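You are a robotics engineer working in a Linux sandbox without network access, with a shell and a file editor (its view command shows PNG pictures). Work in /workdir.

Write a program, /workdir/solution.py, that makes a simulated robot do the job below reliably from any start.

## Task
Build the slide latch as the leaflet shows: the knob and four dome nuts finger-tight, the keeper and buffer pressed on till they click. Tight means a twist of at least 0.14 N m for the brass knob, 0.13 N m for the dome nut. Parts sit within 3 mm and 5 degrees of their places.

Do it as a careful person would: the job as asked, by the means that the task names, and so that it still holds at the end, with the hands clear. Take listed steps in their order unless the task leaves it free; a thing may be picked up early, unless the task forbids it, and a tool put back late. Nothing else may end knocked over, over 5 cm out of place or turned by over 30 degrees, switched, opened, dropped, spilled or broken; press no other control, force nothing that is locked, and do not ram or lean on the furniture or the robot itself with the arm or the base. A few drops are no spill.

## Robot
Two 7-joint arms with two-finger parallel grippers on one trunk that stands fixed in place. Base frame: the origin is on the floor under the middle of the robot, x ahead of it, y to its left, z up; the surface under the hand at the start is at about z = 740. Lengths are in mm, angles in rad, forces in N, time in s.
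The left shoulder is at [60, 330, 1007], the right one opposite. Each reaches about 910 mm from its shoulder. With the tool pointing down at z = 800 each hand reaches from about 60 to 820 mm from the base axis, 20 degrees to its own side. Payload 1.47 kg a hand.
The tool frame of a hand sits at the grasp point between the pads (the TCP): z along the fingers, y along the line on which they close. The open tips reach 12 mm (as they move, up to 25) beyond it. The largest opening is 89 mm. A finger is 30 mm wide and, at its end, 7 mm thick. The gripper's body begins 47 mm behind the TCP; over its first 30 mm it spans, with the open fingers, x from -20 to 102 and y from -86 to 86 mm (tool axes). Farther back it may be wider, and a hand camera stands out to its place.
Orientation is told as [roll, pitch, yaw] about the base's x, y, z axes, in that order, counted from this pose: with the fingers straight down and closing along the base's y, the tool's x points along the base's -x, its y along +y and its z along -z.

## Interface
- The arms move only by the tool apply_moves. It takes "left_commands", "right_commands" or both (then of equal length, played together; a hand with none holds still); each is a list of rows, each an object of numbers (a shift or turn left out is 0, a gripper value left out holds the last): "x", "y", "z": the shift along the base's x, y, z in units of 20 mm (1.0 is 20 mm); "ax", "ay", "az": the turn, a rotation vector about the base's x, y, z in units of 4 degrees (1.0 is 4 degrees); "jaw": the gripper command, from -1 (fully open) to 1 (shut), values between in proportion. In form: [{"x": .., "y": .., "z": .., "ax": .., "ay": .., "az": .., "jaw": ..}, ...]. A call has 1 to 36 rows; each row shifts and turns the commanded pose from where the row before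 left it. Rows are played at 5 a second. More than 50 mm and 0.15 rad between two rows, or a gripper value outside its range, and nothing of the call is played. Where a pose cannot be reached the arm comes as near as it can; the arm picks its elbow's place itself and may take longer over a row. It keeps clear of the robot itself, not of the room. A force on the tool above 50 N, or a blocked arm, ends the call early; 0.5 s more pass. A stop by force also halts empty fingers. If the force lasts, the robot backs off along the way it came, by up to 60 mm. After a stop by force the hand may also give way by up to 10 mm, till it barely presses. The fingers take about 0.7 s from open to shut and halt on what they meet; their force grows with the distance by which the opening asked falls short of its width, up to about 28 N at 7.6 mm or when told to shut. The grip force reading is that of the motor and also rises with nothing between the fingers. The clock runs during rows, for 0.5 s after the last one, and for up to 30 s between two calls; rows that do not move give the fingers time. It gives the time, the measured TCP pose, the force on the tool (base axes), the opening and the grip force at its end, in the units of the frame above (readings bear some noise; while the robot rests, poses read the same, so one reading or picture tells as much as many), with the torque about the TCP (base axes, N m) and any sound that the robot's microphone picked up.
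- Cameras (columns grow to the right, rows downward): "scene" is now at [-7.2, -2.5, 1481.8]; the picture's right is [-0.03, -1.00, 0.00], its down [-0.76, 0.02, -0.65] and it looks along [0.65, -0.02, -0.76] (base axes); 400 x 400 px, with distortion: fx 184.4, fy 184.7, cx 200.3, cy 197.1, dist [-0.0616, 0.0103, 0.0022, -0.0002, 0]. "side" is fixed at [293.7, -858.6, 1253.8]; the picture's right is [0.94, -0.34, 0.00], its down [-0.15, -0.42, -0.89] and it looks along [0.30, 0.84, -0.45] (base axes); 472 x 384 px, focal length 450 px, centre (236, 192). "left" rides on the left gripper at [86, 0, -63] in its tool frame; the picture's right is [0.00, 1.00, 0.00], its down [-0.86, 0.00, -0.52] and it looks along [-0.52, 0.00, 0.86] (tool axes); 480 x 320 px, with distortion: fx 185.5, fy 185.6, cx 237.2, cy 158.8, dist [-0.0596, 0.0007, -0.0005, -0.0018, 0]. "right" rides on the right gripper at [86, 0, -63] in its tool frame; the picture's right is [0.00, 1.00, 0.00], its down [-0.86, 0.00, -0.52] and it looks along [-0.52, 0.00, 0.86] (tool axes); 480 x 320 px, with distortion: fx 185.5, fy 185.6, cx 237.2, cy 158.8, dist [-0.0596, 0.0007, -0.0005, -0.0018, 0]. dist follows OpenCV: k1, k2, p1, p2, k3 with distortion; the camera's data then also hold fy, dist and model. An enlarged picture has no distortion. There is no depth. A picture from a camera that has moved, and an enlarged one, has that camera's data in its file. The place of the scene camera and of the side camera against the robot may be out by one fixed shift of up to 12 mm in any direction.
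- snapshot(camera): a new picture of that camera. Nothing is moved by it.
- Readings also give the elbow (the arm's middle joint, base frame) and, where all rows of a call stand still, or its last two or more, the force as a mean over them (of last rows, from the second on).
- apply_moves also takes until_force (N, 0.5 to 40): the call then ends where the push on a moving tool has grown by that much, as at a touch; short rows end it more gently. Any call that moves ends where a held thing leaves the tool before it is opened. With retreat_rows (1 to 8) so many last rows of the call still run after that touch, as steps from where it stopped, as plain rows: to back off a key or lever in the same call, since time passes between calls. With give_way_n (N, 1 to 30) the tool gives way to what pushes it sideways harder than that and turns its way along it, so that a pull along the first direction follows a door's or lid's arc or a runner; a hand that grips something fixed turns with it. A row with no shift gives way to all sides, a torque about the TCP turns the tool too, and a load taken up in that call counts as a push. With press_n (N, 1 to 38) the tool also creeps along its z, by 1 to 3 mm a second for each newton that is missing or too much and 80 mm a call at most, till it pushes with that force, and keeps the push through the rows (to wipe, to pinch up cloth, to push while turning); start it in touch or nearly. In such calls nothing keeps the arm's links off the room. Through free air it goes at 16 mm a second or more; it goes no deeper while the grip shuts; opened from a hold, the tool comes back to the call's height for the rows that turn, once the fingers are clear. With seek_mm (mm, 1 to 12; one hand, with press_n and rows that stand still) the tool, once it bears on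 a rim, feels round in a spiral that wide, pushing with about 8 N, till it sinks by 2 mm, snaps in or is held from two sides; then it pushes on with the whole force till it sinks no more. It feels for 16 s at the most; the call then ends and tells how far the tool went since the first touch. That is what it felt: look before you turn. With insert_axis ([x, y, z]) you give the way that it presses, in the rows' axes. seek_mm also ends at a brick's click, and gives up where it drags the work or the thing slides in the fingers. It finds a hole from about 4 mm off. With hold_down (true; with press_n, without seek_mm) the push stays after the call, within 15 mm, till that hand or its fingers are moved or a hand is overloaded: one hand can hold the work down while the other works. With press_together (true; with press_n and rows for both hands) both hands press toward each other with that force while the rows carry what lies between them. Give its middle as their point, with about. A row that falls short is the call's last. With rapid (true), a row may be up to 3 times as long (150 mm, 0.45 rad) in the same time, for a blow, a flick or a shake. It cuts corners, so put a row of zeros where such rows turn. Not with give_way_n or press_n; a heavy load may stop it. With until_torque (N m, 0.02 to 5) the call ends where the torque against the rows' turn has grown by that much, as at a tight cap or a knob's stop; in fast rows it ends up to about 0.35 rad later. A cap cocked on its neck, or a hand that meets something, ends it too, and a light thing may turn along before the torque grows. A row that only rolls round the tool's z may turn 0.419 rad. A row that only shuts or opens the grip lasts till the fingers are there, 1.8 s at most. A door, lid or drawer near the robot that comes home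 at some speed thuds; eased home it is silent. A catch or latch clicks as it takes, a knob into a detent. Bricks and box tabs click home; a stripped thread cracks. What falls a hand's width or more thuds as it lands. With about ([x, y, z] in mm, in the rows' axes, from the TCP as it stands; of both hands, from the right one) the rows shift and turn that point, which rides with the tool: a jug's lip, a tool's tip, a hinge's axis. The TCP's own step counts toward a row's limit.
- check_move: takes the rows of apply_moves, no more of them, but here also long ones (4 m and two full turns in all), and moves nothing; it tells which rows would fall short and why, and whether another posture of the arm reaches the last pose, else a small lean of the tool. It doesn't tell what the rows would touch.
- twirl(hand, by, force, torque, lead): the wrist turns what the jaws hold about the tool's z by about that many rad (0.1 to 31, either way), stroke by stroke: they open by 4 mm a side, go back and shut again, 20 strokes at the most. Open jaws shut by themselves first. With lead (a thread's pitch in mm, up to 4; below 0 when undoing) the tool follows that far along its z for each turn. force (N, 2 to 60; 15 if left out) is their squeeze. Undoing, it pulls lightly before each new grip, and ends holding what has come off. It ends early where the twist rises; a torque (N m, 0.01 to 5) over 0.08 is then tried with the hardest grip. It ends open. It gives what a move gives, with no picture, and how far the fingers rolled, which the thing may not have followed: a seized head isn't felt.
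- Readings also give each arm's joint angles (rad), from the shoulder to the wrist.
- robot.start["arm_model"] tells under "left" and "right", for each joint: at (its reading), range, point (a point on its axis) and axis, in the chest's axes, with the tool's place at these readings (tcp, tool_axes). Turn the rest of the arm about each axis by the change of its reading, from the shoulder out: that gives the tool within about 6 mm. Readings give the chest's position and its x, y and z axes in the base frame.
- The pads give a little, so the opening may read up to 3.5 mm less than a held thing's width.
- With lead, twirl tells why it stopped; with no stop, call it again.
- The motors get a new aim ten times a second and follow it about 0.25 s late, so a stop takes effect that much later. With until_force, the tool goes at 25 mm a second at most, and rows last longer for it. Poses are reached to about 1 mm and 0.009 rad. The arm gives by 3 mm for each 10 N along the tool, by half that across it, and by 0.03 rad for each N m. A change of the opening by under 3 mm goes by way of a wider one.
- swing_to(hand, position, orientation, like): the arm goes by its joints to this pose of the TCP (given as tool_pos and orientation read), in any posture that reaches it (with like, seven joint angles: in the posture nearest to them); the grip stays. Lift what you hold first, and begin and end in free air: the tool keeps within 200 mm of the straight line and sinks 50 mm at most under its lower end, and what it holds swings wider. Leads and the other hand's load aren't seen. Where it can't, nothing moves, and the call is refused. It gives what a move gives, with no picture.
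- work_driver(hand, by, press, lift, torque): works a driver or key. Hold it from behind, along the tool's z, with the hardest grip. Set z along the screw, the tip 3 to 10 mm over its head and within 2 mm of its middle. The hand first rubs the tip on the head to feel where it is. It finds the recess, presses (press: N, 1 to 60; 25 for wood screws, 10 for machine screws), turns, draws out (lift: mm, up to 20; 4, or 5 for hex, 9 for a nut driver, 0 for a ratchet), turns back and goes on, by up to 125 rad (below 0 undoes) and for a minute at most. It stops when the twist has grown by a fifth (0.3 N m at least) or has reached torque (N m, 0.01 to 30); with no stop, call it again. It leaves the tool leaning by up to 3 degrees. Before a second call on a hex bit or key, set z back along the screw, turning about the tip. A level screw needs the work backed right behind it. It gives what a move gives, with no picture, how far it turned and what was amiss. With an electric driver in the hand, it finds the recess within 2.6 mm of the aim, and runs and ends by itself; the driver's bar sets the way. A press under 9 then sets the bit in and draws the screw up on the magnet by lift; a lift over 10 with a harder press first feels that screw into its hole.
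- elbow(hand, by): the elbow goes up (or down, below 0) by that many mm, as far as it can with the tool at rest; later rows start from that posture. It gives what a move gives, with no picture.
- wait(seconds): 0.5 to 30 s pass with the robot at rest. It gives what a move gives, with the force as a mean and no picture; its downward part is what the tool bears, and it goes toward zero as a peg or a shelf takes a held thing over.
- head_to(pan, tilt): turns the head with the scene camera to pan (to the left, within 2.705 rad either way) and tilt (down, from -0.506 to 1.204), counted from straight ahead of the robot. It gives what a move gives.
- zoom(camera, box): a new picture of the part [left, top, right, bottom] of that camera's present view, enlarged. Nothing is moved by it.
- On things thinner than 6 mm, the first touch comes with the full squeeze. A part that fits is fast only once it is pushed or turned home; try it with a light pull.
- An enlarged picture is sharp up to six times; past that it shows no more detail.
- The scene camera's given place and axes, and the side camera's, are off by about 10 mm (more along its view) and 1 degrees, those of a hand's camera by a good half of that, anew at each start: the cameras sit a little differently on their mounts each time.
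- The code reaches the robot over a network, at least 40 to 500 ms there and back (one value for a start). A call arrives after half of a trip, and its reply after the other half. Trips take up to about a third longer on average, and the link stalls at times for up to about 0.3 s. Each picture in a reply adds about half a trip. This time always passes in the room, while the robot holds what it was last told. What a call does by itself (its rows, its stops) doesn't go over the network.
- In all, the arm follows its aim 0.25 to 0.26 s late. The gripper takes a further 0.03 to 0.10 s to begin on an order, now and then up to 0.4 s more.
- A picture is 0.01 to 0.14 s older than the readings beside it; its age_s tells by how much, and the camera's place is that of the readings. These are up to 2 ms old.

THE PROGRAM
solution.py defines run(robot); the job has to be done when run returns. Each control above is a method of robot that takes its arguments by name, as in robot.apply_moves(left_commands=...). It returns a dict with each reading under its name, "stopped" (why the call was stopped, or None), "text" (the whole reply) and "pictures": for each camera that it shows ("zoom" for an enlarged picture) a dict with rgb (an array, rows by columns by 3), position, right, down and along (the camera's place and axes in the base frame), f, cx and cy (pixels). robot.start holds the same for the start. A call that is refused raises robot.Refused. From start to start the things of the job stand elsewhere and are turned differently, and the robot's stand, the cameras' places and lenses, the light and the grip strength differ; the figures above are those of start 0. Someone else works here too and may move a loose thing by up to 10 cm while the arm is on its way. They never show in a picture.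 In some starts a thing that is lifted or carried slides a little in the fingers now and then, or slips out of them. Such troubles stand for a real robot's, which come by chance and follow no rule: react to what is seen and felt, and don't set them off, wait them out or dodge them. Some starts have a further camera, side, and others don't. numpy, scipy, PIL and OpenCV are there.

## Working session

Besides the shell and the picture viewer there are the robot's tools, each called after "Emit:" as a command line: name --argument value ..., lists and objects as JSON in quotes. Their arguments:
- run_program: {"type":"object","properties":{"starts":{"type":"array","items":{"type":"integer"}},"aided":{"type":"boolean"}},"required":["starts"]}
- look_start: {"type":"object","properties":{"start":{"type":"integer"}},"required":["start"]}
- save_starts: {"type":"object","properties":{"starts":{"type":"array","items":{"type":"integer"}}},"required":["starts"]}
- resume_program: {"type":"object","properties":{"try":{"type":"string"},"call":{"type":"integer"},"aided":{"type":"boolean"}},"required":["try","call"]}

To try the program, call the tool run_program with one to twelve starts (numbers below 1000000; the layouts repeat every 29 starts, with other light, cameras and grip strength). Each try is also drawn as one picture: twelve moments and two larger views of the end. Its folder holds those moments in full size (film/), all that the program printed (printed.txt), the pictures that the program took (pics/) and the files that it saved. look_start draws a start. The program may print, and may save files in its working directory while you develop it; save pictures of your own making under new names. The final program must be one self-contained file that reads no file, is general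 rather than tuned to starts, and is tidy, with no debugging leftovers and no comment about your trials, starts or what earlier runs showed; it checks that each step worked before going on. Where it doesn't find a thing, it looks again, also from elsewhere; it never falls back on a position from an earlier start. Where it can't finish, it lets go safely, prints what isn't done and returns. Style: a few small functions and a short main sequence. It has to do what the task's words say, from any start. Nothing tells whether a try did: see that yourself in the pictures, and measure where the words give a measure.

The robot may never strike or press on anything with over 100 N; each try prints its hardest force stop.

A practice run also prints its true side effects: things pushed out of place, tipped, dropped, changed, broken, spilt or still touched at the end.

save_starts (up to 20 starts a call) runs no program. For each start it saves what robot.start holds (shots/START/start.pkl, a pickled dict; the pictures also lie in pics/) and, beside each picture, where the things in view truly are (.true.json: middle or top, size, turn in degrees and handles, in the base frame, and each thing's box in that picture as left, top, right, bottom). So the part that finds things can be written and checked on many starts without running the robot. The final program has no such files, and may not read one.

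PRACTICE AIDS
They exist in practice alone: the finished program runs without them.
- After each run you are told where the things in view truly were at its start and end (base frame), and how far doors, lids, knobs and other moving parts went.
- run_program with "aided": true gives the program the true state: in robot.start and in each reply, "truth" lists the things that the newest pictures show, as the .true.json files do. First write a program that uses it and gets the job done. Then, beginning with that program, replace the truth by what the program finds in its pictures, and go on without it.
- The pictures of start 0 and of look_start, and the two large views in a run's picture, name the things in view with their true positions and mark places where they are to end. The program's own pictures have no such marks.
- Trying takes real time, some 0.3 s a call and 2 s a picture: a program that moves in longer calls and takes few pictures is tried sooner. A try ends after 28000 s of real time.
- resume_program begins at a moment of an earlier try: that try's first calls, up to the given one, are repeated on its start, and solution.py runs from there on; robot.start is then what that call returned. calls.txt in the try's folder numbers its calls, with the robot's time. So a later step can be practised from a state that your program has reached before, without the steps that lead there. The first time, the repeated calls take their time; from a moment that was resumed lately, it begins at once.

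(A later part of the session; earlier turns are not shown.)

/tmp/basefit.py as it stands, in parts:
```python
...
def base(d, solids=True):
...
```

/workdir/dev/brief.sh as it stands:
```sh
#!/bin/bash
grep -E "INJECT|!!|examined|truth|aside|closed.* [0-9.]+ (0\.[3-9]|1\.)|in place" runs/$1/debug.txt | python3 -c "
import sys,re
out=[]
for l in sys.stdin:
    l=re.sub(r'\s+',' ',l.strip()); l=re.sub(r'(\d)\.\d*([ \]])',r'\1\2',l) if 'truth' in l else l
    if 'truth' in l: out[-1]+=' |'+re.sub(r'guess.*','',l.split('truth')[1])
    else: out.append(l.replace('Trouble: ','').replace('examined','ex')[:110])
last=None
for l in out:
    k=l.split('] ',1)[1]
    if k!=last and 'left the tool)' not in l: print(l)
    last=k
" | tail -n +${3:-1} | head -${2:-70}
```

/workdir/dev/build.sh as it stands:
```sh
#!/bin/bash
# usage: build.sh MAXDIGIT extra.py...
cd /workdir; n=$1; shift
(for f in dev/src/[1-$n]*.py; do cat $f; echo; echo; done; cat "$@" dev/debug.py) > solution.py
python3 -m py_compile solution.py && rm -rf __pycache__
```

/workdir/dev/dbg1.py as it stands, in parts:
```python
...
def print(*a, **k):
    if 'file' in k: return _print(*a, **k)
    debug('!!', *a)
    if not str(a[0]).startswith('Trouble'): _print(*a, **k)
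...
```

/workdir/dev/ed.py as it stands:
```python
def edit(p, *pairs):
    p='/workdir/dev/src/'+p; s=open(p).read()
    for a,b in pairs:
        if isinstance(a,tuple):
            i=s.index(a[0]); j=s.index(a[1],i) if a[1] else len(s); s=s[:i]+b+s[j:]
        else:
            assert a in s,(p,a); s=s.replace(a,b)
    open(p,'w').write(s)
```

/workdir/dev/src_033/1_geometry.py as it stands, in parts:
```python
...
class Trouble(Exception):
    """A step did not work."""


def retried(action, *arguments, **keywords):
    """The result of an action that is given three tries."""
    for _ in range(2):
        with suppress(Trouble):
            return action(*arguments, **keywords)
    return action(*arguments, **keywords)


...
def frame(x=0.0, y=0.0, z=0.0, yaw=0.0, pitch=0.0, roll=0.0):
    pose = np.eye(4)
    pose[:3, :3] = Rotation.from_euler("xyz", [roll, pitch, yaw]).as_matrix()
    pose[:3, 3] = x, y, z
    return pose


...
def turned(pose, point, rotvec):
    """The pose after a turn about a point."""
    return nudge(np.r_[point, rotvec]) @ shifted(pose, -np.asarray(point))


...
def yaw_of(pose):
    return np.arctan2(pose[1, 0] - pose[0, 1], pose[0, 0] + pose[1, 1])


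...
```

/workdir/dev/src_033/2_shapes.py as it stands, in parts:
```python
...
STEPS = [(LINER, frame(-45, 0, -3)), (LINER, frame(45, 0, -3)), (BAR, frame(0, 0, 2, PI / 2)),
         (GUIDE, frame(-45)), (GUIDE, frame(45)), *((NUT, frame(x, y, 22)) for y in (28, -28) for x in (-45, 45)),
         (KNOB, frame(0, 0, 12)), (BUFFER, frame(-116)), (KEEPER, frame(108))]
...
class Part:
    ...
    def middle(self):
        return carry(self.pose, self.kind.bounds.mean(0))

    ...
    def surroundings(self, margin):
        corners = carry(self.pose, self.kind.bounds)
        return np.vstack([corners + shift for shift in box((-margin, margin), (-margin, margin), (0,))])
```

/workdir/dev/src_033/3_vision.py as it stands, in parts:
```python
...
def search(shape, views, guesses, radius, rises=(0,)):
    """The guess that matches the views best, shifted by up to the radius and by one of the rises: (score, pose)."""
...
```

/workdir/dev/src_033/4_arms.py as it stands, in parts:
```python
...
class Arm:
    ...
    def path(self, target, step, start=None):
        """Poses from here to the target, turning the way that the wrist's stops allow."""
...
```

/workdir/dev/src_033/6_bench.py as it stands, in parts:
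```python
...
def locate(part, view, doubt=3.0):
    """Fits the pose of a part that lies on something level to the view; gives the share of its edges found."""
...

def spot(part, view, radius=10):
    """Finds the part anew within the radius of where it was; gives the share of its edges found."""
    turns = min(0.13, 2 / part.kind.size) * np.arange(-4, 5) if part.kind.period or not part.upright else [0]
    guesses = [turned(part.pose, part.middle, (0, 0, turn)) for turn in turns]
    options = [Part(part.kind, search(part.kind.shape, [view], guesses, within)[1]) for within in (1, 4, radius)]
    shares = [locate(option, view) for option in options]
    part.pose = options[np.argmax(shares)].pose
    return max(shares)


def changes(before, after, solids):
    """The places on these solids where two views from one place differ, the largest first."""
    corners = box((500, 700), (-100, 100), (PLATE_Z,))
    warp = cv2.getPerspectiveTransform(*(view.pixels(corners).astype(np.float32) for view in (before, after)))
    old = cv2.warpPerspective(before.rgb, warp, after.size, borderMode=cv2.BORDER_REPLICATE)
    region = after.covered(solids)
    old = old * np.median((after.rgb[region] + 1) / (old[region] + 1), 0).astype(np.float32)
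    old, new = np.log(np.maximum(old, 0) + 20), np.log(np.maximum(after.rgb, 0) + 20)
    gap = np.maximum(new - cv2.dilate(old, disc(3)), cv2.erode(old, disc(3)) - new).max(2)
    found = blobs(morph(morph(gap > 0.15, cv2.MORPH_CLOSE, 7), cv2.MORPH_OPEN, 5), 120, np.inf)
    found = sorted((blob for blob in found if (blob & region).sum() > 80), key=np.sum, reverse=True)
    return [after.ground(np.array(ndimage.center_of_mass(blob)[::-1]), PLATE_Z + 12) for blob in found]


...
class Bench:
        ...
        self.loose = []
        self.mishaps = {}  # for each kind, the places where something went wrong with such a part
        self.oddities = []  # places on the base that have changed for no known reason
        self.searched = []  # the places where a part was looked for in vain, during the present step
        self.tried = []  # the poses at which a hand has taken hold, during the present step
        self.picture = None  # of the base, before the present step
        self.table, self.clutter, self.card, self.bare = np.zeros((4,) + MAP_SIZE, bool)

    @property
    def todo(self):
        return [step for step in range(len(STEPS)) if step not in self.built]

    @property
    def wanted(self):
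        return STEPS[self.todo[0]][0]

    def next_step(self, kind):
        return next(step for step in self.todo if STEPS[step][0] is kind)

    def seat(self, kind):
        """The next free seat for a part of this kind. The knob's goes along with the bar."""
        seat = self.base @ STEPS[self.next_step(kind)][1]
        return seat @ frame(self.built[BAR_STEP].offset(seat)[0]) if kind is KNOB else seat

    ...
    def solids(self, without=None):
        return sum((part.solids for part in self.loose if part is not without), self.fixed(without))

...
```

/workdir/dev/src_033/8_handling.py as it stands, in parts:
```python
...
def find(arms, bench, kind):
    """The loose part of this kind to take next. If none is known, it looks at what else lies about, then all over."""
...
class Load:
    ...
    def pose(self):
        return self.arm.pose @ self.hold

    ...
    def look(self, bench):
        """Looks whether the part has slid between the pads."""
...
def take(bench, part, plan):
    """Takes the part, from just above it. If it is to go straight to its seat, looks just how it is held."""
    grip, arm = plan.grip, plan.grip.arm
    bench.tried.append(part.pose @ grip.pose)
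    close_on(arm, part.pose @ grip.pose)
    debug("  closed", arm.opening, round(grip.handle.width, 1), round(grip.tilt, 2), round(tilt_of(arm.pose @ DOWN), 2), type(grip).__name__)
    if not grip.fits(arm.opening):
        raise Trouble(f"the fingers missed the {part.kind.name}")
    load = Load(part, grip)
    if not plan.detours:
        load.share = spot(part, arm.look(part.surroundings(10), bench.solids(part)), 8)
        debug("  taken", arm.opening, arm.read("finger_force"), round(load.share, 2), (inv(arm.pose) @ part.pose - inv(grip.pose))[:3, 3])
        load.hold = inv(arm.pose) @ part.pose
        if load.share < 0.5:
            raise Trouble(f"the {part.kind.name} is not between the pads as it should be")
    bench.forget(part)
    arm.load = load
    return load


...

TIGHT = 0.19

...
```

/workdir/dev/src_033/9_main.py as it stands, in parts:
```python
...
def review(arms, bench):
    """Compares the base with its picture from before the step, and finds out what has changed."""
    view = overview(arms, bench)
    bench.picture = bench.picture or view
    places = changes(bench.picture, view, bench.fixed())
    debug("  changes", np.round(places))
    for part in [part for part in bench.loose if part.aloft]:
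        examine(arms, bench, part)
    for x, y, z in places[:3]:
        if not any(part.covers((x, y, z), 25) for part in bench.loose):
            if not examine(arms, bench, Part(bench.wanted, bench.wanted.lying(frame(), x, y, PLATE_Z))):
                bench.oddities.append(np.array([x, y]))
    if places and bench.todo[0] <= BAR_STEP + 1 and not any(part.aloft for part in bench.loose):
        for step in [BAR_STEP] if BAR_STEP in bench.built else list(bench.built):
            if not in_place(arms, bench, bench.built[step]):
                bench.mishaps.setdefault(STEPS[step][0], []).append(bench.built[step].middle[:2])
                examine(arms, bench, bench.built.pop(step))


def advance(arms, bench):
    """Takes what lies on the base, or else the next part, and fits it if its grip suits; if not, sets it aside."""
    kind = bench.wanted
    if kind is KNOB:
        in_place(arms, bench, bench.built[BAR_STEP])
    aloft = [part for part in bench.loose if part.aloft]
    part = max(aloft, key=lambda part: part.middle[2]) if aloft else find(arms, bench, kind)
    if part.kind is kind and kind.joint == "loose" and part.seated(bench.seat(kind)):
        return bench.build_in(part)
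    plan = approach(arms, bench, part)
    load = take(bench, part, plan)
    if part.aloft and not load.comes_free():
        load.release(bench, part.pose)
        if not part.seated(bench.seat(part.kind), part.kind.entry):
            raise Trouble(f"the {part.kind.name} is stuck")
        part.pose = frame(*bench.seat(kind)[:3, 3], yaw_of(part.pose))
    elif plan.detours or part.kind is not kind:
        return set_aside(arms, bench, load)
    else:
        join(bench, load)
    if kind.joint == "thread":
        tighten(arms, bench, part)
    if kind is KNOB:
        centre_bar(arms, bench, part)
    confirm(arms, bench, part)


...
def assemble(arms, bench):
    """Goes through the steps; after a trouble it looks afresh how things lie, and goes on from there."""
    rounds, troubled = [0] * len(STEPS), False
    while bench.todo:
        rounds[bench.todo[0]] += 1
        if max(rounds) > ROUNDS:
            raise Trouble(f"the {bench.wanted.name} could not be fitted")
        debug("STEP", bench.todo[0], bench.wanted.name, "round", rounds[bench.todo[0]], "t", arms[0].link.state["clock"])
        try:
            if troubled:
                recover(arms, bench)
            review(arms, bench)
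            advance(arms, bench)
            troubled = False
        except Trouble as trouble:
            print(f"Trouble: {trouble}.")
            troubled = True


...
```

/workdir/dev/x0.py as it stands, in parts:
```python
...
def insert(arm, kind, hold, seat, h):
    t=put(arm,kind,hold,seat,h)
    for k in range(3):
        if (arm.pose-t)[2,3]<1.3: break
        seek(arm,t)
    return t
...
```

```bash
cd /workdir; cat dev/ed.py; cat > /tmp/e.py <<'EOF'
import sys; sys.path.insert(0,'/workdir/dev')
from ed import edit
edit('6_bench.py',
 (('def spot(part', 'def changes('), '''def spot(part, view, radius=10, swing=4):
    """Finds the part anew within the radius and so many steps of turn; gives the share of its edges found."""
    turns = min(0.13, 2.6 / part.kind.size) * np.arange(-swing, swing + 1) if part.kind.period else [0]
    guesses = [turned(part.pose, part.middle, (0, 0, turn)) for turn in turns]
    poses = [search(part.kind.shape, [view], guesses, within)[1] for within in (1, radius)]
    poses += [search(part.kind.shape, [view], [guess], 4)[1] for guess in guesses[::2]]
    options = [Part(part.kind, pose) for pose in [part.pose] + poses]
    shares = [locate(option, view) for option in options]
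    part.pose = options[np.argmax(shares)].pose
    return max(shares)


'''),
 ('''    def next_step(self, kind):
        return next(step for step in self.todo if STEPS[step][0] is kind)
''','''    @property
    def aloft(self):
        """The parts, of the kinds still to be fitted, that lie loose on the base."""
        return [part for part in self.loose if part.aloft and any(STEPS[step][0] is part.kind for step in self.todo)]

    def next_step(self, kind):
        return next(step for step in self.todo if STEPS[step][0] is kind)
'''))
edit('8_handling.py',
 ('''        load.share = spot(part, arm.look(part.surroundings(10), bench.solids(part)), 8)
''','''        part.pose = frame(*part.pose[:3, 3], yaw_of(load.pose))
        load.share = spot(part, arm.look(part.surroundings(10), bench.solids(part)), 8, 0)
'''),
 ('TIGHT = 0.19','TIGHT = 0.18  # N m'))
edit('9_main.py',
 ('''    for part in [part for part in bench.loose if part.aloft]:
''','''    for part in bench.aloft:
'''),
 ('not any(part.aloft for part in bench.loose):','not bench.aloft:'),
 ('''    aloft = [part for part in bench.loose if part.aloft]
    part = max(aloft, key=lambda part: part.middle[2]) if aloft else find(arms, bench, kind)
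''','''    part = max(bench.aloft, key=lambda part: part.middle[2]) if bench.aloft else find(arms, bench, kind)
'''),
 ('''        except Trouble as trouble:
            print(f"Trouble''','''        except SETBACKS as trouble:
            print(f"Trouble'''),
 ('''    except Trouble as trouble:
        todo =''','''    except SETBACKS as trouble:
        todo ='''))
edit('1_geometry.py',
 ('''    """A step did not work."""

''','''    """A step did not work."""


SETBACKS = Trouble, ValueError, RuntimeError, cv2.error  # a picture or a fit that makes no sense counts as well

'''),
 ('with suppress(Trouble):','with suppress(*SETBACKS):'))
EOF
python3 /tmp/e.py; diff -r dev/src_033 dev/src | grep -c '^[<>]'; cat dev/i1.py; sed -n 1,200p dev/inject.py
```

```text
def edit(p, *pairs):
    p='/workdir/dev/src/'+p; s=open(p).read()
    for a,b in pairs:
        if isinstance(a,tuple):
            i=s.index(a[0]); j=s.index(a[1],i) if a[1] else len(s); s=s[:i]+b+s[j:]
        else:
            assert a in s,(p,a); s=s.replace(a,b)
    open(p,'w').write(s)
36
SEED = 2; LEANS = [0, 0, 0.3, 0.6, -0.45]; BAR_ROLLS = [0, 1.3, -1.3, 1.5]; OVER_BASE = 0.85
CHANCE = {'liner': 0.6, 'slide bar': 1, 'guide': 0.8, 'dome nut': 0.6, 'knob': 0.6, 'buffer': 0.6, 'keeper': 0.7}
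_play = Arm.play
_INJ = {}
def _inject_play(self, steps, **options):
    import sys
    f = sys._getframe(2)
    if not (self.load and not options and f.f_code.co_name == 'travel' and len(steps) > 2 and self.load.part.upright):
        return _play(self, steps, **options)
    bench = f.f_locals['bench']; kind = self.load.part.kind
    if 'rng' not in _INJ:
        s = REC.start; _INJ['rng'] = np.random.default_rng(int(abs(s['left_tool_pos'][0]*977+s['right_tool_pos'][1]*131)) + SEED)
    rng = _INJ['rng']; step = bench.todo[0]
    if step in _INJ: return _play(self, steps, **options)
    _INJ[step] = True
    if rng.random() > CHANCE[kind.name]: return _play(self, steps, **options)
    k = int(rng.integers(2, len(steps) + 1))
    over = [i + 1 for i, p in enumerate(steps) if (np.abs((inv(bench.base) @ p @ self.load.hold)[:2, 3]) < (162, 66)).all()]
    if over and rng.random() < OVER_BASE: k = int(rng.choice(over))
    _play(self, steps[:k])
    s = rng.choice(LEANS if kind is not BAR else [0, 0.15, -0.15])
    pts = np.vstack([hand_points(round(self.load.width + 14)), carry(self.load.hold, lattice(kind.bounds, 6))])
    t = turned(self.pose, self.load.pose[:3, 3], s * self.pose[:3, 1])
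    if kind is BAR: t = turned(t, self.load.pose[:3, 3], rng.choice(BAR_ROLLS) * t[:3, 0])
    H = Room(bench).wide
    while clearance(H, t, pts) < 8: t = raised(t, 3)
    if s or kind is BAR:
        if self.stretch(t) < REACH:
            _play(self, self.path(raised(self.pose, max(0, t[2, 3] - self.pose[2, 3]) + 1), 20)); _play(self, self.path(t, 20))
    v = shift_between(steps[k - 1], steps[k]) * (1, 1, 0) / 20 if k < len(steps) else np.zeros(3)
    row = dict(x=float(v[0]), y=float(v[1]), z=0.0)
    debug('INJECT', kind.name, self.load.pose[:3, 3].round(), 'lean', s)
    self.link.call('apply_moves', **{f'{self.side}_commands': [dict(row, jaw=1 - 2 * min(89, self.load.width + 16) / 89), row]})
    _play(self, self.path(raised(self.pose, 15), 20) + [0])
    return 'the held thing left the tool'
Arm.play = _inject_play
```

```bash
cd /workdir; sed -i 's/SEED = 2/SEED = 3/' dev/i1.py; dev/build.sh 9 dev/dbg1.py dev/i1.py dev/inject.py
```

```text
(no output)
```

Emit:
run_program --starts '[117,118,119,120,121,122]' --aided true

```text
start 117: the program ran to its end; ended at 1392 s after 459 calls; force stops 0; side effects: none; picture: runs/034_start117/film.png
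truly, at the start (base frame, mm): nylon liner middle [601.0, -123.0, 748.0], turned 74.0 degrees; bolt guide middle [770.0, 158.0, 751.0], turned -180.0 degrees; nylon liner middle [694.0, 179.0, 748.0], turned -161.0 degrees; bolt guide middle [467.0, 164.0, 751.0], turned 172.0 degrees; slide bar middle [561.0, 37.0, 748.0], turned 41.0 degrees; brass knob middle [464.0, -324.0, 760.0], turned -23.0 degrees; dome nut middle [566.0, -293.0, 749.0], turned 80.0 degrees; dome nut middle [771.0, -137.0, 749.0], turned -28.0 degrees; dome nut middle [527.0, -95.0, 749.0], turned -97.0 degrees; dome nut middle [566.0, -198.0, 749.0], turned 157.0 degrees; brass keeper middle [756.0, -347.0, 751.0], turned 109.0 degrees; rubber buffer middle [613.0, 250.0, 749.0], turned 4.0 degrees
truly, at the end (base frame, mm): nylon liner middle [675.0, -125.0, 780.0], turned 90.0 degrees; bolt guide middle [770.0, 158.0, 751.0], turned -180.0 degrees; nylon liner middle [674.0, -35.0, 780.0], turned -90.0 degrees; bolt guide middle [467.0, 164.0, 751.0], turned 172.0 degrees; slide bar middle [500.0, 0.0, 748.0], turned 135.0 degrees; brass knob middle [464.0, -324.0, 760.0], turned -23.0 degrees; dome nut middle [566.0, -293.0, 749.0], turned 80.0 degrees; dome nut middle [771.0, -137.0, 749.0], turned -28.0 degrees; dome nut middle [527.0, -95.0, 749.0], turned -97.0 degrees; dome nut middle [566.0, -198.0, 749.0], turned 157.0 degrees; brass keeper middle [756.0, -347.0, 751.0], turned 109.0 degrees; rubber buffer middle [613.0, 250.0, 749.0], turned 4.0 degrees; combination spanner middle [510.0, 495.0, 757.0], turned -90.0 degrees; spanner rest middle [510.0, 495.0, 747.0], turned -90.0 degrees; axle nut middle [670.0, 505.0, 826.0], turned -90.0 degrees; axle nut middle [670.0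, 441.0, 826.0], turned -90.0 degrees
Stopped, since the slide bar could not be fitted. Not fitted: slide bar, guide, guide, dome nut, dome nut, dome nut, dome nut, knob, buffer, keeper.
RESULT ['slide bar', 'guide', 'guide', 'dome nut', 'dome nut', 'dome nut', 'dome nut', 'knob', 'buffer', 'keeper'] worst 99 t 1391.8
calls 459 pictures 86 real s 1591

start 118: the program ran to its end; ended at 1626 s after 546 calls; force stops 0; side effects: none; picture: runs/034_start118/film.png
truly, at the start (base frame, mm): nylon liner middle [498.0, -185.0, 748.0], turned -69.0 degrees; bolt guide middle [598.0, 157.0, 751.0], turned 73.0 degrees; nylon liner middle [492.0, 84.0, 748.0], turned 67.0 degrees; bolt guide middle [729.0, 297.0, 751.0], turned -17.0 degrees; slide bar middle [480.0, 232.0, 748.0], turned 99.0 degrees; brass knob middle [746.0, -33.0, 760.0], turned -78.0 degrees; dome nut middle [522.0, -294.0, 749.0], turned 81.0 degrees; dome nut middle [579.0, -131.0, 749.0], turned -59.0 degrees; dome nut middle [714.0, -315.0, 749.0], turned -118.0 degrees; dome nut middle [584.0, 18.0, 749.0], turned 110.0 degrees; brass keeper middle [621.0, -243.0, 751.0], turned 105.0 degrees; rubber buffer middle [715.0, 149.0, 749.0], turned -90.0 degrees; cracked wheel middle [595.0, 380.0, 751.0], turned -90.0 degrees; axle nut middle [670.0, 491.0, 826.0], turned -90.0 degrees
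truly, at the end (base frame, mm): nylon liner middle [674.0, 16.0, 780.0], turned -90.0 degrees; bolt guide middle [598.0, 157.0, 751.0], turned 73.0 degrees; nylon liner middle [674.0, -76.0, 780.0], turned -90.0 degrees; bolt guide middle [729.0, 297.0, 751.0], turned -17.0 degrees; slide bar middle [500.0, -13.0, 748.0], turned 45.0 degrees; brass knob middle [746.0, -33.0, 760.0], turned -78.0 degrees; dome nut middle [522.0, -294.0, 749.0], turned 81.0 degrees; dome nut middle [579.0, -131.0, 749.0], turned -59.0 degrees; dome nut middle [714.0, -315.0, 749.0], turned -118.0 degrees; dome nut middle [584.0, 18.0, 749.0], turned 110.0 degrees; brass keeper middle [621.0, -243.0, 751.0], turned 105.0 degrees; rubber buffer middle [715.0, 149.0, 749.0], turned -90.0 degrees; combination spanner middle [510.0, 545.0, 757.0], turned -90.0 degrees; spanner rest middle [510.0, 545.0, 747.0], turned -90.0 degrees; cracked wheel middle [595.0, 380.0, 751.0], turned -90.0 degrees; axle nut middle [670.0, 491.0, 826.0], turned -90.0 degrees
Stopped, since the slide bar could not be fitted. Not fitted: slide bar, guide, guide, dome nut, dome nut, dome nut, dome nut, knob, buffer, keeper.
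RESULT ['slide bar', 'guide', 'guide', 'dome nut', 'dome nut', 'dome nut', 'dome nut', 'knob', 'buffer', 'keeper'] worst 99 t 1625.5
calls 546 pictures 108 real s 1746

start 119: the program ran to its end; ended at 1152 s after 506 calls; force stops 0; side effects: none; picture: runs/034_start119/film.png
truly, at the start (base frame, mm): nylon liner middle [283.0, -10.0, 748.0], turned -103.0 degrees; bolt guide middle [502.0, 120.0, 751.0], turned -165.0 degrees; nylon liner middle [373.0, -33.0, 748.0], turned 70.0 degrees; bolt guide middle [605.0, 89.0, 751.0], turned -12.0 degrees; slide bar middle [332.0, -175.0, 748.0], turned -98.0 degrees; brass knob middle [495.0, -291.0, 760.0], turned 24.0 degrees; dome nut middle [623.0, -8.0, 749.0], turned -162.0 degrees; dome nut middle [264.0, -271.0, 749.0], turned -40.0 degrees; dome nut middle [619.0, -283.0, 749.0], turned -44.0 degrees; dome nut middle [427.0, -124.0, 749.0], turned 176.0 degrees; brass keeper middle [411.0, 58.0, 751.0], turned 132.0 degrees; rubber buffer middle [439.0, -199.0, 749.0], turned -105.0 degrees; cracked wheel middle [445.0, 330.0, 751.0], turned -90.0 degrees; axle nut middle [520.0, 441.0, 826.0], turned -90.0 degrees
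truly, at the end (base frame, mm): nylon liner middle [525.0, -125.0, 780.0], turned -90.0 degrees; bolt guide middle [502.0, 120.0, 751.0], turned -165.0 degrees; nylon liner middle [525.0, -35.0, 780.0], turned 90.0 degrees; bolt guide middle [605.0, 89.0, 751.0], turned -12.0 degrees; slide bar middle [376.0, -41.0, 751.0], turned -134.0 degrees; brass knob middle [495.0, -291.0, 760.0], turned 24.0 degrees; dome nut middle [623.0, -8.0, 749.0], turned -162.0 degrees; dome nut middle [264.0, -271.0, 749.0], turned -40.0 degrees; dome nut middle [619.0, -283.0, 749.0], turned -44.0 degrees; dome nut middle [427.0, -124.0, 749.0], turned 176.0 degrees; brass keeper middle [411.0, 58.0, 751.0], turned 132.0 degrees; rubber buffer middle [439.0, -199.0, 749.0], turned -105.0 degrees; combination spanner middle [360.0, 495.0, 757.0], turned -90.0 degrees; spanner rest middle [360.0, 495.0, 747.0], turned -90.0 degrees; axle nut middle [520.0, 505.0, 826.0], turned -90.0 degrees; axle nut middle [520.0, 441.0, 826.0], turned -90.0 degrees
Stopped, since the slide bar could not be fitted. Not fitted: slide bar, guide, guide, dome nut, dome nut, dome nut, dome nut, knob, buffer, keeper.
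RESULT ['slide bar', 'guide', 'guide', 'dome nut', 'dome nut', 'dome nut', 'dome nut', 'knob', 'buffer', 'keeper'] worst 99 t 1151.5
calls 506 pictures 90 real s 1050

start 120: the program ran to its end; ended at 3061 s after 1353 calls; force stops 0; side effects: none; picture: runs/034_start120/film.png
truly, at the start (base frame, mm): nylon liner middle [476.0, 53.0, 748.0], turned -87.0 degrees; bolt guide middle [632.0, 363.0, 751.0], turned -135.0 degrees; nylon liner middle [390.0, 239.0, 748.0], turned -24.0 degrees; bolt guide middle [700.0, 217.0, 751.0], turned -101.0 degrees; slide bar middle [556.0, 32.0, 748.0], turned 88.0 degrees; brass knob middle [684.0, -200.0, 760.0], turned 9.0 degrees; dome nut middle [506.0, 110.0, 749.0], turned -121.0 degrees; dome nut middle [494.0, -275.0, 749.0], turned 152.0 degrees; dome nut middle [443.0, -271.0, 749.0], turned 171.0 degrees; brass keeper middle [451.0, -154.0, 751.0], turned 129.0 degrees; rubber buffer middle [452.0, 253.0, 749.0], turned 52.0 degrees; cracked wheel middle [545.0, 380.0, 751.0], turned -90.0 degrees; axle nut middle [620.0, 491.0, 826.0], turned -90.0 degrees
truly, at the end (base frame, mm): nylon liner middle [626.0, 15.0, 780.0], turned 90.0 degrees; bolt guide middle [625.0, 15.0, 786.0], turned -90.0 degrees; nylon liner middle [625.0, -75.0, 780.0], turned -91.0 degrees; bolt guide middle [624.0, -75.0, 786.0], turned -91.0 degrees; slide bar middle [625.0, -29.0, 785.0], turned 89.0 degrees; brass knob middle [625.0, -29.0, 807.0], turned 139.0 degrees; dome nut middle [597.0, 15.0, 806.0], turned -78.0 degrees; dome nut middle [653.0, 15.0, 806.0], turned -48.0 degrees; dome nut middle [597.0, -75.0, 806.0], turned 103.0 degrees; dome nut middle [653.0, -75.0, 806.0],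 turned -77.0 degrees; brass keeper middle [625.0, -138.0, 786.0], turned -90.0 degrees; rubber buffer middle [625.0, 86.0, 784.0], turned -9.0 degrees; combination spanner middle [460.0, 545.0, 757.0], turned -90.0 degrees; spanner rest middle [460.0, 545.0, 747.0], turned -90.0 degrees; axle nut middle [620.0, 491.0, 826.0], turned -90.0 degrees; cracked wheel middle [545.0, 380.0, 751.0], turned -90.0 degrees
RESULT ok worst 1.1 t 3060.7
calls 1353 pictures 267 real s 2344

start 121: the program ran to its end; ended at 4166 s after 1687 calls; force stops 0; side effects: none; picture: runs/034_start121/film.png
truly, at the start (base frame, mm): nylon liner middle [665.0, 147.0, 748.0], turned 18.0 degrees; bolt guide middle [359.0, 270.0, 751.0], turned 65.0 degrees; nylon liner middle [489.0, 216.0, 748.0], turned -114.0 degrees; bolt guide middle [685.0, 255.0, 751.0], turned -150.0 degrees; slide bar middle [486.0, -62.0, 748.0], turned 84.0 degrees; brass knob middle [417.0, -217.0, 760.0], turned 34.0 degrees; dome nut middle [617.0, -251.0, 749.0], turned 19.0 degrees; dome nut middle [382.0, -325.0, 749.0], turned -96.0 degrees; dome nut middle [368.0, -277.0, 749.0], turned 123.0 degrees; dome nut middle [681.0, -160.0, 749.0], turned 137.0 degrees; brass keeper middle [357.0, -59.0, 751.0], turned 63.0 degrees; rubber buffer middle [711.0, 27.0, 749.0], turned 177.0 degrees; cracked wheel middle [495.0, 380.0, 751.0], turned -90.0 degrees
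truly, at the end (base frame, mm): nylon liner middle [575.0, 15.0, 780.0], turned 90.0 degrees; bolt guide middle [575.0, 15.0, 786.0], turned 90.0 degrees; nylon liner middle [575.0, -75.0, 780.0], turned 90.0 degrees; bolt guide middle [633.0, 68.0, 778.0], turned -44.0 degrees; slide bar middle [575.0, -30.0, 785.0], turned 90.0 degrees; brass knob middle [417.0, -217.0, 760.0], turned 34.0 degrees; dome nut middle [617.0, -251.0, 749.0], turned 19.0 degrees; dome nut middle [382.0, -325.0, 749.0], turned -96.0 degrees; dome nut middle [368.0, -277.0, 749.0], turned 123.0 degrees; dome nut middle [681.0, -160.0, 749.0], turned 137.0 degrees; brass keeper middle [357.0, -59.0, 751.0], turned 63.0 degrees; rubber buffer middle [711.0, 27.0, 749.0], turned 177.0 degrees; combination spanner middle [410.0, 545.0, 757.0], turned -90.0 degrees; spanner rest middle [410.0, 545.0, 747.0], turned -90.0 degrees; axle nut middle [570.0, 491.0, 826.0], turned -90.0 degrees; cheek plate middle [570.0, 523.0, 818.0], turned -90.0 degrees
Stopped, since the guide could not be fitted. Not fitted: guide, dome nut, dome nut, dome nut, dome nut, knob, buffer, keeper.
RESULT ['guide', 'dome nut', 'dome nut', 'dome nut', 'dome nut', 'knob', 'buffer', 'keeper'] worst 99 t 4166.4
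calls 1687 pictures 474 real s 3465

start 122: the program ran to its end; ended at 1617 s after 826 calls; force stops 0; side effects: none; picture: runs/034_start122/film.png
truly, at the start (base frame, mm): nylon liner middle [717.0, 156.0, 748.0], turned 53.0 degrees; bolt guide middle [506.0, 197.0, 751.0], turned -74.0 degrees; nylon liner middle [430.0, 76.0, 748.0], turned -180.0 degrees; bolt guide middle [543.0, 99.0, 751.0], turned -158.0 degrees; slide bar middle [471.0, -52.0, 748.0], turned 82.0 degrees; brass knob middle [664.0, -259.0, 760.0], turned 68.0 degrees; dome nut middle [485.0, 76.0, 749.0], turned -3.0 degrees; dome nut middle [547.0, -132.0, 749.0], turned 29.0 degrees; dome nut middle [569.0, -83.0, 749.0], turned 126.0 degrees; dome nut middle [731.0, -325.0, 749.0], turned 124.0 degrees; brass keeper middle [546.0, -252.0, 751.0], turned 61.0 degrees; rubber buffer middle [788.0, 312.0, 749.0], turned -17.0 degrees; cracked wheel middle [595.0, 380.0, 751.0], turned -90.0 degrees
truly, at the end (base frame, mm): nylon liner middle [674.0, -75.0, 780.0], turned 90.0 degrees; bolt guide middle [675.0, -75.0, 786.0], turned -90.0 degrees; nylon liner middle [675.0, 15.0, 780.0], turned 89.0 degrees; bolt guide middle [674.0, 15.0, 786.0], turned -90.0 degrees; slide bar middle [675.0, -29.0, 785.0], turned 89.0 degrees; brass knob middle [675.0, -29.0, 807.0], turned 141.0 degrees; dome nut middle [703.0, 15.0, 806.0], turned 132.0 degrees; dome nut middle [703.0, -75.0, 806.0], turned 162.0 degrees; dome nut middle [647.0, 15.0, 806.0], turned -109.0 degrees; dome nut middle [647.0, -75.0, 806.0], turned -79.0 degrees; brass keeper middle [675.0, -138.0, 786.0], turned 90.0 degrees; rubber buffer middle [675.0, 86.0, 784.0], turned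 -105.0 degrees; combination spanner middle [510.0, 545.0, 757.0], turned -90.0 degrees; spanner rest middle [510.0, 545.0, 747.0], turned -90.0 degrees; cracked wheel middle [595.0, 380.0, 751.0], turned -90.0 degrees; axle nut middle [670.0, 491.0, 826.0], turned -90.0 degrees
RESULT ok worst 1.1 t 1617.5
calls 826 pictures 144 real s 1319
```

```bash
cd /workdir; for s in 117 118 119; do echo "== $s"; dev/brief.sh 034_start$s 34; done
```

```text
== 117
[105] aside [520. -60.06] drop -4.0 tilt 0 0 hand 0.0
[108] INJECT liner [552. -69. 769.] lean 0.3
[131] ex liner 0.96 [553.33 -70.04 747.64] tilt 0 | [553.0, -70.0, 748] tilt 0 yaw 162 
[181] INJECT slide bar [611. -15. 822.] lean 0.0
[202] ex slide bar 0.82 [566.23 2.09 747.17] tilt 174 | [566.0, 2.0, 748] tilt 180 yaw 99 
[206] aside [500. -0.06] drop -4.0 tilt 180 180 hand 0.04
[225] ex slide bar 0.8 [497.92 -0.42 747.39] tilt 175 | [498.0, -1.0, 748] tilt 180 yaw 135 
[232] aside [500. -0.06] drop -1.1 tilt 180 180 hand 0.04
[250] ex slide bar 0.81 [500.92 -0.32 747.86] tilt 176 | [500.0, 0.0, 748] tilt 180 yaw 135 
[258] aside [500. -60.06] drop -1.1 tilt 180 180 hand 0.04
[275] ex slide bar 0.83 [500.27 -59.41 748.56] tilt 179 | [501.0, -59.0, 748] tilt 180 yaw 45 
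[279] aside [500. -40.06] drop -1.1 tilt 180 180 hand 0.04
[295] ex slide bar 0.85 [500.4 -39.35 747.88] tilt 178 | [501.0, -39.0, 748] tilt 180 yaw 45 
[301] aside [500. -40.06] drop -1.1 tilt 180 180 hand 0.04
[317] ex slide bar 0.8 [500.39 -39.8 748.55] tilt 179 | [501.0, -40.0, 748] tilt 180 yaw 45 
[323] aside [500. -0.06] drop -1.1 tilt 180 180 hand 0.04
[342] ex slide bar 0.83 [498.72 2.39 748.15] tilt 176 | [499.0, 2.0, 748] tilt 180 yaw 135 
[347] aside [500. -0.06] drop -2.7 tilt 180 180 hand 0.14
[365] ex slide bar 0.81 [498.83 0.53 747.89] tilt 176 | [499.0, 0.0, 748] tilt 180 yaw 135 
[372] aside [500. -0.06] drop -1.3 tilt 180 180 hand 0.24
[391] ex slide bar 0.81 [499.86 -1.15 747.86] tilt 176 | [500.0, -2.0, 748] tilt 180 yaw 135 
[397] aside [500. -0.06] drop -0.3 tilt 180 180 hand 0.24
[415] ex slide bar 0.85 [500.57 -1.73 748.29] tilt 176 | [501.0, -2.0, 748] tilt 180 yaw 135 
[421] aside [500. -0.06] drop -0.3 tilt 180 180 hand 0.24
[440] ex slide bar 0.84 [499.89 0.75 747.44] tilt 176 | [500.0, 0.0, 748] tilt 180 yaw 135 
[449] aside [500. -0.06] drop -2.8 tilt 180 180 hand 0.44
[455] !! Stopped, since the slide bar could not be fitted. Not fitted: slide bar, guide, guide, dome nut, dome
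[459] !! RESULT ['slide bar', 'guide', 'guide', 'dome nut', 'dome nut', 'dome nut', 'dome nut', 'knob', 'buffe
[459] !! calls 459 pictures 86 real s 1591
== 118
[74] INJECT liner [675. 15. 802.] lean -0.45
[96] ex liner 0.68 [673.94 18.5 780.71] tilt 10 | [674.0, 19.0, 782] tilt 10 yaw 100 
[104] aside [520. -14.98] drop -4.0 tilt 0 0 hand 0.0
[120] ex liner 0.92 [ 498.18 -185.15 747.17] tilt 1 | [498.0, -185.0, 748] tilt 0 yaw -69 
[155] ex liner 0.91 [519.36 -13.17 747.37] tilt 0 | [519.0, -13.0, 748] tilt 0 yaw 180 
[167] INJECT liner [675. -73. 818.] lean 0.0
[185] ex liner 0.97 [665.44 -93.02 782.72] tilt 1 | [666.0, -93.0, 783] tilt 0 yaw 106 
[197] aside [520. -14.98] drop -4.0 tilt 0 0 hand 0.0
[213] ex liner 0.81 [520.3 -15.05 746.95] tilt 0 | [520.0, -15.0, 748] tilt 0 yaw -90 
[254] INJECT slide bar [654. -1. 822.] lean 0.15
[274] ex slide bar 0.86 [675. -15.04 783.29] tilt 161 | [675.0, -15.0, 784] tilt 161 yaw 90 
[282] aside [500. 5.02] drop -4.0 tilt 180 180 hand 0.34
[301] ex slide bar 0.81 [500.43 5.81 747.56] tilt 179 | [501.0, 6.0, 748] tilt 180 yaw 135 
[305] aside [500. 5.02] drop -1.1 tilt 180 180 hand 0.04
[325] ex slide bar 0.92 [499.4 5.18 747.82] tilt 179 | [500.0, 5.0, 748] tilt 180 yaw 135 
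[332] aside [500. -14.98] drop -1.1 tilt 180 180 hand 0.04
[350] ex slide bar 0.84 [500.35 -16.65 747.6 ] tilt 179 | [501.0, -16.0, 748] tilt 180 yaw 45 
[358] aside [500. -14.98] drop -1.1 tilt 180 180 hand 0.04
[376] ex slide bar 0.82 [499.34 -14.43 747.65] tilt 179 | [500.0, -14.0, 748] tilt 180 yaw 45 
[384] aside [500. 5.02] drop -1.1 tilt 180 180 hand 0.04
[403] ex slide bar 0.9 [500.81 5.44 748.01] tilt 180 | [501.0, 5.0, 748] tilt 180 yaw 135 
[408] aside [500. 5.02] drop -2.7 tilt 180 180 hand 0.14
[429] ex slide bar 0.9 [499.66 4.46 748.1 ] tilt 180 | [500.0, 4.0, 748] tilt 180 yaw 135 
[435] aside [500. 5.02] drop 0.0 tilt 180 180 hand 0.34
[455] ex slide bar 0.82 [501.52 4.57 747.98] tilt 178 | [502.0, 4.0, 748] tilt 180 yaw 135 
[460] aside [500. 5.02] drop -0.3 tilt 180 180 hand 0.24
[479] ex slide bar 0.82 [500.68 3.8 747.87] tilt 179 | [501.0, 3.0, 748] tilt 180 yaw 135 
[488] aside [500. -14.98] drop 0.3 tilt 180 180 hand 0.14
[505] ex slide bar 0.88 [498.68 -15.81 747.8 ] tilt 180 | [499.0, -15.0, 748] tilt 180 yaw 45 
[509] aside [500. 5.02] drop -1.3 tilt 180 180 hand 0.24
[528] ex slide bar 0.85 [501.01 5.7 747.2 ] tilt 175 | [500.0, 6.0, 748] tilt 180 yaw 45 
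[535] aside [500. -14.98] drop -1.1 tilt 180 180 hand 0.04
[541] !! Stopped, since the slide bar could not be fitted. Not fitted: slide bar, guide, guide, dome nut, dome
[546] !! RESULT ['slide bar', 'guide', 'guide', 'dome nut', 'dome nut', 'dome nut', 'dome nut', 'knob', 'buffe
== 119
[85] INJECT liner [525. -35. 819.] lean -0.45
[107] ex liner 0.95 [529.5 -33.77 782.18] tilt 0 | [530.0, -34.0, 783] tilt 0 yaw 85 
[148] ex liner 0.84 [283.29 -10.25 747.31] tilt 1 | [283.0, -10.0, 748] tilt 0 yaw -103 
[191] INJECT slide bar [510. -87. 823.] lean 0.15
[209] ex slide bar 0.87 [520.81 -89.8 785.14] tilt 145 | [521.0, -90.0, 786] tilt 143 yaw -92 
[216] closed 9.8 10 0.1 0.38 WaistGrip
[218] aside [374.9 -19.97] drop 13.4 tilt 0 54 hand 0.63
[237] ex slide bar 0.74 [376.05 -19.66 750.98] tilt 92 | [380.0, -16.0, 751] tilt 90 yaw 135 
[244] aside [374.9 -39.97] drop 13.4 tilt 0 54 hand 0.63
[265] ex slide bar 0.84 [377.8 -43.42 750.33] tilt 91 | [377.0, -43.0, 751] tilt 90 yaw -135 
[273] aside [374.9 -19.97] drop 13.4 tilt 0 54 hand 0.63
[293] ex slide bar 0.79 [376.38 -19.56 749.87] tilt 94 | [380.0, -16.0, 751] tilt 90 yaw 134 
[301] aside [374.9 -39.97] drop 13.4 tilt 0 54 hand 0.63
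[323] ex slide bar 0.86 [376.16 -40.54 750.21] tilt 89 | [376.0, -40.0, 751] tilt 90 yaw -135 
[329] aside [374.9 -19.97] drop 13.4 tilt 0 54 hand 0.63
[349] ex slide bar 0.8 [375.37 -21.21 749.56] tilt 97 | [379.0, -17.0, 751] tilt 90 yaw 136 
[358] aside [374.9 -39.97] drop 15.8 tilt 0 54 hand 0.63
[378] ex slide bar 0.9 [375.98 -44.19 749.7 ] tilt 90 | [376.0, -44.0, 751] tilt 90 yaw -134 
[385] aside [374.9 -19.97] drop 15.8 tilt 0 54 hand 0.63
[405] ex slide bar 0.71 [379.1 -17.8 749.21] tilt 97 | [383.0, -14.0, 751] tilt 90 yaw 134 
[410] aside [374.9 -39.97] drop 15.8 tilt 0 54 hand 0.63
[430] ex slide bar 0.85 [381.9 -47.66 750.08] tilt 89 | [378.0, -43.0, 751] tilt 90 yaw -135 
[436] aside [374.9 -39.97] drop 16.6 tilt 0 54 hand 0.62
[456] ex slide bar 0.77 [383.81 -49.07 749.6 ] tilt 89 | [379.0, -45.0, 751] tilt 90 yaw -136 
[466] aside [374.9 -39.97] drop 12.2 tilt 0 54 hand 0.63
[485] ex slide bar 0.83 [378.38 -45.26 749.72] tilt 90 | [374.0, -41.0, 751] tilt 90 yaw -135 
[493] aside [374.9 -39.97] drop 15.8 tilt 0 54 hand 0.63
[500] !! Stopped, since the slide bar could not be fitted. Not fitted: slide bar, guide, guide, dome nut, dome
[506] !! RESULT ['slide bar', 'guide', 'guide', 'dome nut', 'dome nut', 'dome nut', 'dome nut', 'knob', 'buffe
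[506] !! calls 506 pictures 90 real s 1050
```

```bash
cd /workdir; for s in 121; do echo "== $s"; dev/brief.sh 034_start$s 200 | awk '/INJECT guide/{f=1} f' | head -42 | cut -c1-130; done; echo; dev/brief.sh 034_start120 200 | cut -c1-110 | head -60
```

```text
== 121
[303] INJECT guide [600. 71. 807.] lean 0.0
[326] ex guide 0.29 [606.74 67.13 757.08] tilt 168 | [633.0, 68.0, 778] tilt 59 yaw -44 
[331] in place slide bar 0.9 [-0.3 0.01 0. ]
[341] ex guide 0.89 [359.2 269.96 750.31] tilt 0 | [359.0, 270.0, 751] tilt 0 yaw 65 
[379] ex guide 0.26 [618.53 -4.74 738.46] tilt 109 | [575.0, 15.0, 786] tilt 0 yaw 90 
[388] ex guide 0.36 [643.72 68.96 776.91] tilt 72 | [633.0, 68.0, 778] tilt 59 yaw -44 
[397] ex guide 0.18 [559.97 108.76 756.35] tilt 5 | [633.0, 68.0, 778] tilt 59 yaw -44 
[456] ex guide 0.28 [ 787.26 -236.82 777.31] tilt 91 | [575.0, 15.0, 786] tilt 0 yaw 90 
[466] ex guide 0.28 [470.59 397.29 758.22] tilt 2 | [633.0, 68.0, 778] tilt 59 yaw -44 
[475] ex guide 0.31 [626.5 35.02 814.07] tilt 99 | [633.0, 68.0, 778] tilt 59 yaw -44 
[484] ex guide 0.38 [650.59 59.67 779.34] tilt 100 | [633.0, 68.0, 778] tilt 59 yaw -44 
[493] ex guide 0.24 [560.01 109.62 755.47] tilt 86 | [633.0, 68.0, 778] tilt 59 yaw -44 
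[493] !! no guide is to be seen.
[563] ex guide 0.29 [472.29 396.23 756.78] tilt 3 | [633.0, 68.0, 778] tilt 59 yaw -44 
[571] ex guide 0.44 [ 779.02 -236.32 770.27] tilt 89 | [575.0, 15.0, 786] tilt 0 yaw 90 
[581] ex guide 0.1 [560.18 109.45 754.9 ] tilt 87 | [633.0, 68.0, 778] tilt 59 yaw -44 
[590] ex guide 0.37 [623.42 39.81 818.39] tilt 81 | [633.0, 68.0, 778] tilt 59 yaw -44 
[599] ex guide 0.43 [649.93 58.93 780.57] tilt 80 | [633.0, 68.0, 778] tilt 59 yaw -44 
[599] !! no guide is to be seen.
[668] ex guide 0.28 [471.52 395.81 757.45] tilt 3 | [633.0, 68.0, 778] tilt 59 yaw -44 
[679] ex guide 0.33 [ 780.52 -236.58 771.97] tilt 89 | [575.0, 15.0, 786] tilt 0 yaw 90 
[689] ex guide 0.31 [634.49 44.03 803.53] tilt 100 | [633.0, 68.0, 778] tilt 59 yaw -44 
[698] ex guide 0.07 [560.28 109.63 754.97] tilt 87 | [633.0, 68.0, 778] tilt 59 yaw -44 
[707] ex guide 0.14 [618. 3.19 738.49] tilt 101 | [575.0, 15.0, 786] tilt 0 yaw 90 
[707] !! no guide is to be seen.
[778] ex guide 0.28 [472.05 396.13 757.26] tilt 3 | [633.0, 68.0, 778] tilt 59 yaw -44 
[786] ex guide 0.46 [ 780.26 -236.65 770.19] tilt 89 | [575.0, 15.0, 786] tilt 0 yaw 90 
[796] ex guide 0.32 [639.53 48.09 815.1 ] tilt 94 | [633.0, 68.0, 778] tilt 59 yaw -44 
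[805] ex guide 0.17 [570.67 94.62 758.69] tilt 6 | [633.0, 68.0, 778] tilt 59 yaw -44 
[814] ex guide 0.06 [617.78 9.43 736.14] tilt 100 | [575.0, 15.0, 786] tilt 0 yaw 90 
[814] !! no guide is to be seen.
[886] ex guide 0.27 [470.61 396.92 756.96] tilt 1 | [633.0, 68.0, 778] tilt 59 yaw -44 
[897] ex guide 0.36 [ 787.68 -232.9 763.93] tilt 87 | [575.0, 15.0, 786] tilt 0 yaw 90 
[908] ex guide 0.4 [649.77 58.99 780.99] tilt 80 | [633.0, 68.0, 778] tilt 59 yaw -44 
[917] ex guide 0.08 [618.31 11.73 737.79] tilt 102 | [575.0, 15.0, 786] tilt 0 yaw 90 
[926] ex guide 0.11 [560.08 109.54 754.6 ] tilt 86 | [633.0, 68.0, 778] tilt 59 yaw -44 
[926] !! no guide is to be seen.
[992] ex guide 0.27 [471.96 396.29 757.07] tilt 2 | [633.0, 68.0, 778] tilt 59 yaw -44 
[1003] ex guide 0.34 [ 780.09 -236.71 769.42] tilt 89 | [575.0, 15.0, 786] tilt 0 yaw 90 
[1013] ex guide 0.31 [639.69 48.51 814.25] tilt 86 | [633.0, 68.0, 778] tilt 59 yaw -44 
[1022] ex guide 0.37 [571.3 93.65 759.85] tilt 1 | [633.0, 68.0, 778] tilt 59 yaw -44 
[1031] ex guide 0.16 [618.33 79.39 754.47] tilt 91 | [633.0, 68.0, 778] tilt 59 yaw -44 

[73] INJECT liner [625. 16. 818.] lean 0.0
[93] ex liner 0.81 [626.04 18.23 782.13] tilt 9 | [626.0, 18.0, 783] tilt 9 yaw -76 
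[102] aside [494.86 -15.05] drop -0.7 tilt 0 0 hand 0.1
[120] ex liner 0.93 [494.4 -16.82 747.67] tilt 1 | [494.0, -17.0, 748] tilt 0 yaw 0 
[158] ex liner 0.97 [390.15 238.67 747.09] tilt 0 | [390.0, 239.0, 748] tilt 0 yaw -24 
[198] aside [494.86 -15.05] drop -4.0 tilt 0 0 hand 0.0
[201] INJECT slide bar [494. -16. 831.] lean 0.0
[225] ex slide bar 0.22 [578.1 27.86 759.78] tilt 92 | [494.0, -28.0, 748] tilt 0 yaw 90 
[228] in place liner 0.97 [ 0.4 -0.12 0. ]
[233] in place liner 0.94 [-0.13 -0.86 0. ]
[242] ex slide bar 0.92 [493.32 -28.73 747.54] tilt 2 | [494.0, -28.0, 748] tilt 0 yaw 90 
[287] aside [494.86 -15.05] drop -4.0 tilt 0 0 hand 0.06
[290] INJECT guide [573. 202. 758.] lean -0.45
[311] ex guide 0.97 [573.33 191.96 750.61] tilt 0 | [573.0, 192.0, 751] tilt 0 yaw -98 
[351] ex guide 0.96 [699.77 217.09 750.83] tilt 0 | [700.0, 217.0, 751] tilt 0 yaw -101 
[365] INJECT guide [626. -76. 822.] lean -0.45
[385] ex guide 0.88 [625.08 -74.77 786.45] tilt 1 | [625.0, -75.0, 786] tilt 0 yaw -90 
[405] INJECT dome nut [593. 51. 821.] lean 0.6
[427] ex dome nut 0.83 [606.21 52.45 782.34] tilt 102 | [606.0, 53.0, 783] tilt 102 yaw -65 
[432] closed 17.1 18.5 2.1 0.4 WaistGrip
[434] aside [494.86 -24.44] drop -4.0 tilt 90 90 hand 0.53
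[453] ex dome nut 0.89 [ 493.98 -275.14 749.56] tilt 1 | [494.0, -275.0, 749] tilt 0 yaw 152 
[535] ex dome nut 0.87 [ 442.95 -271.16 749.21] tilt 5 | [443.0, -271.0, 749] tilt 0 yaw 171 
[604] ex dome nut 0.76 [696.33 -43.19 749.35] tilt 6 | [696.0, -43.0, 749] tilt 0 yaw -157 
[609] aside [454.86 -15.05] drop -1.3 tilt 0 0 hand 0.1
[627] ex dome nut 0.88 [455.59 -16.23 749.51] tilt 0 | [456.0, -16.0, 749] tilt 0 yaw -59 
[644] INJECT dome nut [566. 8. 822.] lean 0.3
[667] ex dome nut 0.21 [576.48 14.58 751.66] tilt 94 | [653.0, 15.0, 806] tilt 0 yaw -48 
[678] ex dome nut 0.88 [508.18 -69.97 748.42] tilt 91 | [508.0, -70.0, 748] tilt 90 yaw -154 
[686] closed 19.9 18.5 1.4 0.19 WaistGrip
[686] aside [494.86 24.95] drop 3.9 tilt 0 14 hand 1.15
[706] ex dome nut 0.56 [490.71 24.83 747.78] tilt 16 | [491.0, 25.0, 749] tilt 0 yaw 122 
[717] ex dome nut 0.9 [467.74 -25.75 748.11] tilt 91 | [468.0, -26.0, 748] tilt 90 yaw -140 
[723] closed 19.6 18.5 1.4 0.18 WaistGrip
[723] aside [494.86 -15.05] drop 3.9 tilt 0 14 hand 1.15
[744] ex dome nut 0.88 [491.74 -13.99 749.5 ] tilt 1 | [492.0, -14.0, 749] tilt 0 yaw -167 
[821] ex dome nut 0.28 [576.51 36.73 751.62] tilt 92 | [597.0, 15.0, 806] tilt 0 yaw -78 
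[878] ex dome nut 0.9 [494.01 28.5 749.35] tilt 0 | [494.0, 28.0, 749] tilt 0 yaw 122 
[894] INJECT dome nut [574. -51. 823.] lean 0.6
[967] ex dome nut 0.87 [457.02 17. 747.73] tilt 91 | [457.0, 17.0, 748] tilt 90 yaw -154 
[974] closed 19.6 18.5 1.4 0.19 WaistGrip
[974] aside [494.86 -15.05] drop 7.5 tilt 0 14 hand 1.15
[994] ex dome nut 0.88 [488.45 -16.59 749.18] tilt 0 | [489.0, -17.0, 749] tilt 0 yaw -1 
[1059] in place slide bar 0.92 [-0.59 -0.95 0. ]
[1072] INJECT knob [641. -71. 834.] lean 0.0
[1084] in place slide bar 0.88 [-0.61 -0.24 0. ]
[1094] ex knob 0.39 [567.34 28.85 821.08] tilt 83 | [402.0, 135.0, 754] tilt 86 yaw 133 
[1153] ex knob 0.43 [ 438.91 -159.28 755.38] tilt 84 | [402.0, 135.0, 754] tilt 86 yaw 133 
[1163] ex knob 0.91 [402.23 134.74 753.24] tilt 86 | [402.0, 135.0, 754] tilt 86 yaw 133 
[1167] closed 29.8 30 1.2 0.3 WaistGrip
[1167] aside [494.86 -15.05] drop -4.0 tilt 0 0 hand 1.2
[1179] in place slide bar 0.88 [-0.77 0.31 0. ]
[1188] ex knob 0.96 [495.01 -15.27 760.46] tilt 0 | [495.0, -15.0, 760] tilt 0 yaw 96 
[1249] in place slide bar 0.84 [0.03 0.11 0. ]
[1291] aside [494.86 -15.05] drop -4.0 tilt 0 0 hand 0.0
[1292] INJECT keeper [496. -15. 765.] lean 0.0
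[1311] ex keeper 0.82 [498.65 -13.92 751.17] tilt 1 | [499.0, -14.0, 751] tilt 0 yaw -92 
[1346] in place slide bar 0.85 [ 0.05 -0.04 0. ]
[1353] !! RESULT ok worst 1.1 t 3060.7
[1353] !! calls 1353 pictures 267 real s 2344
```

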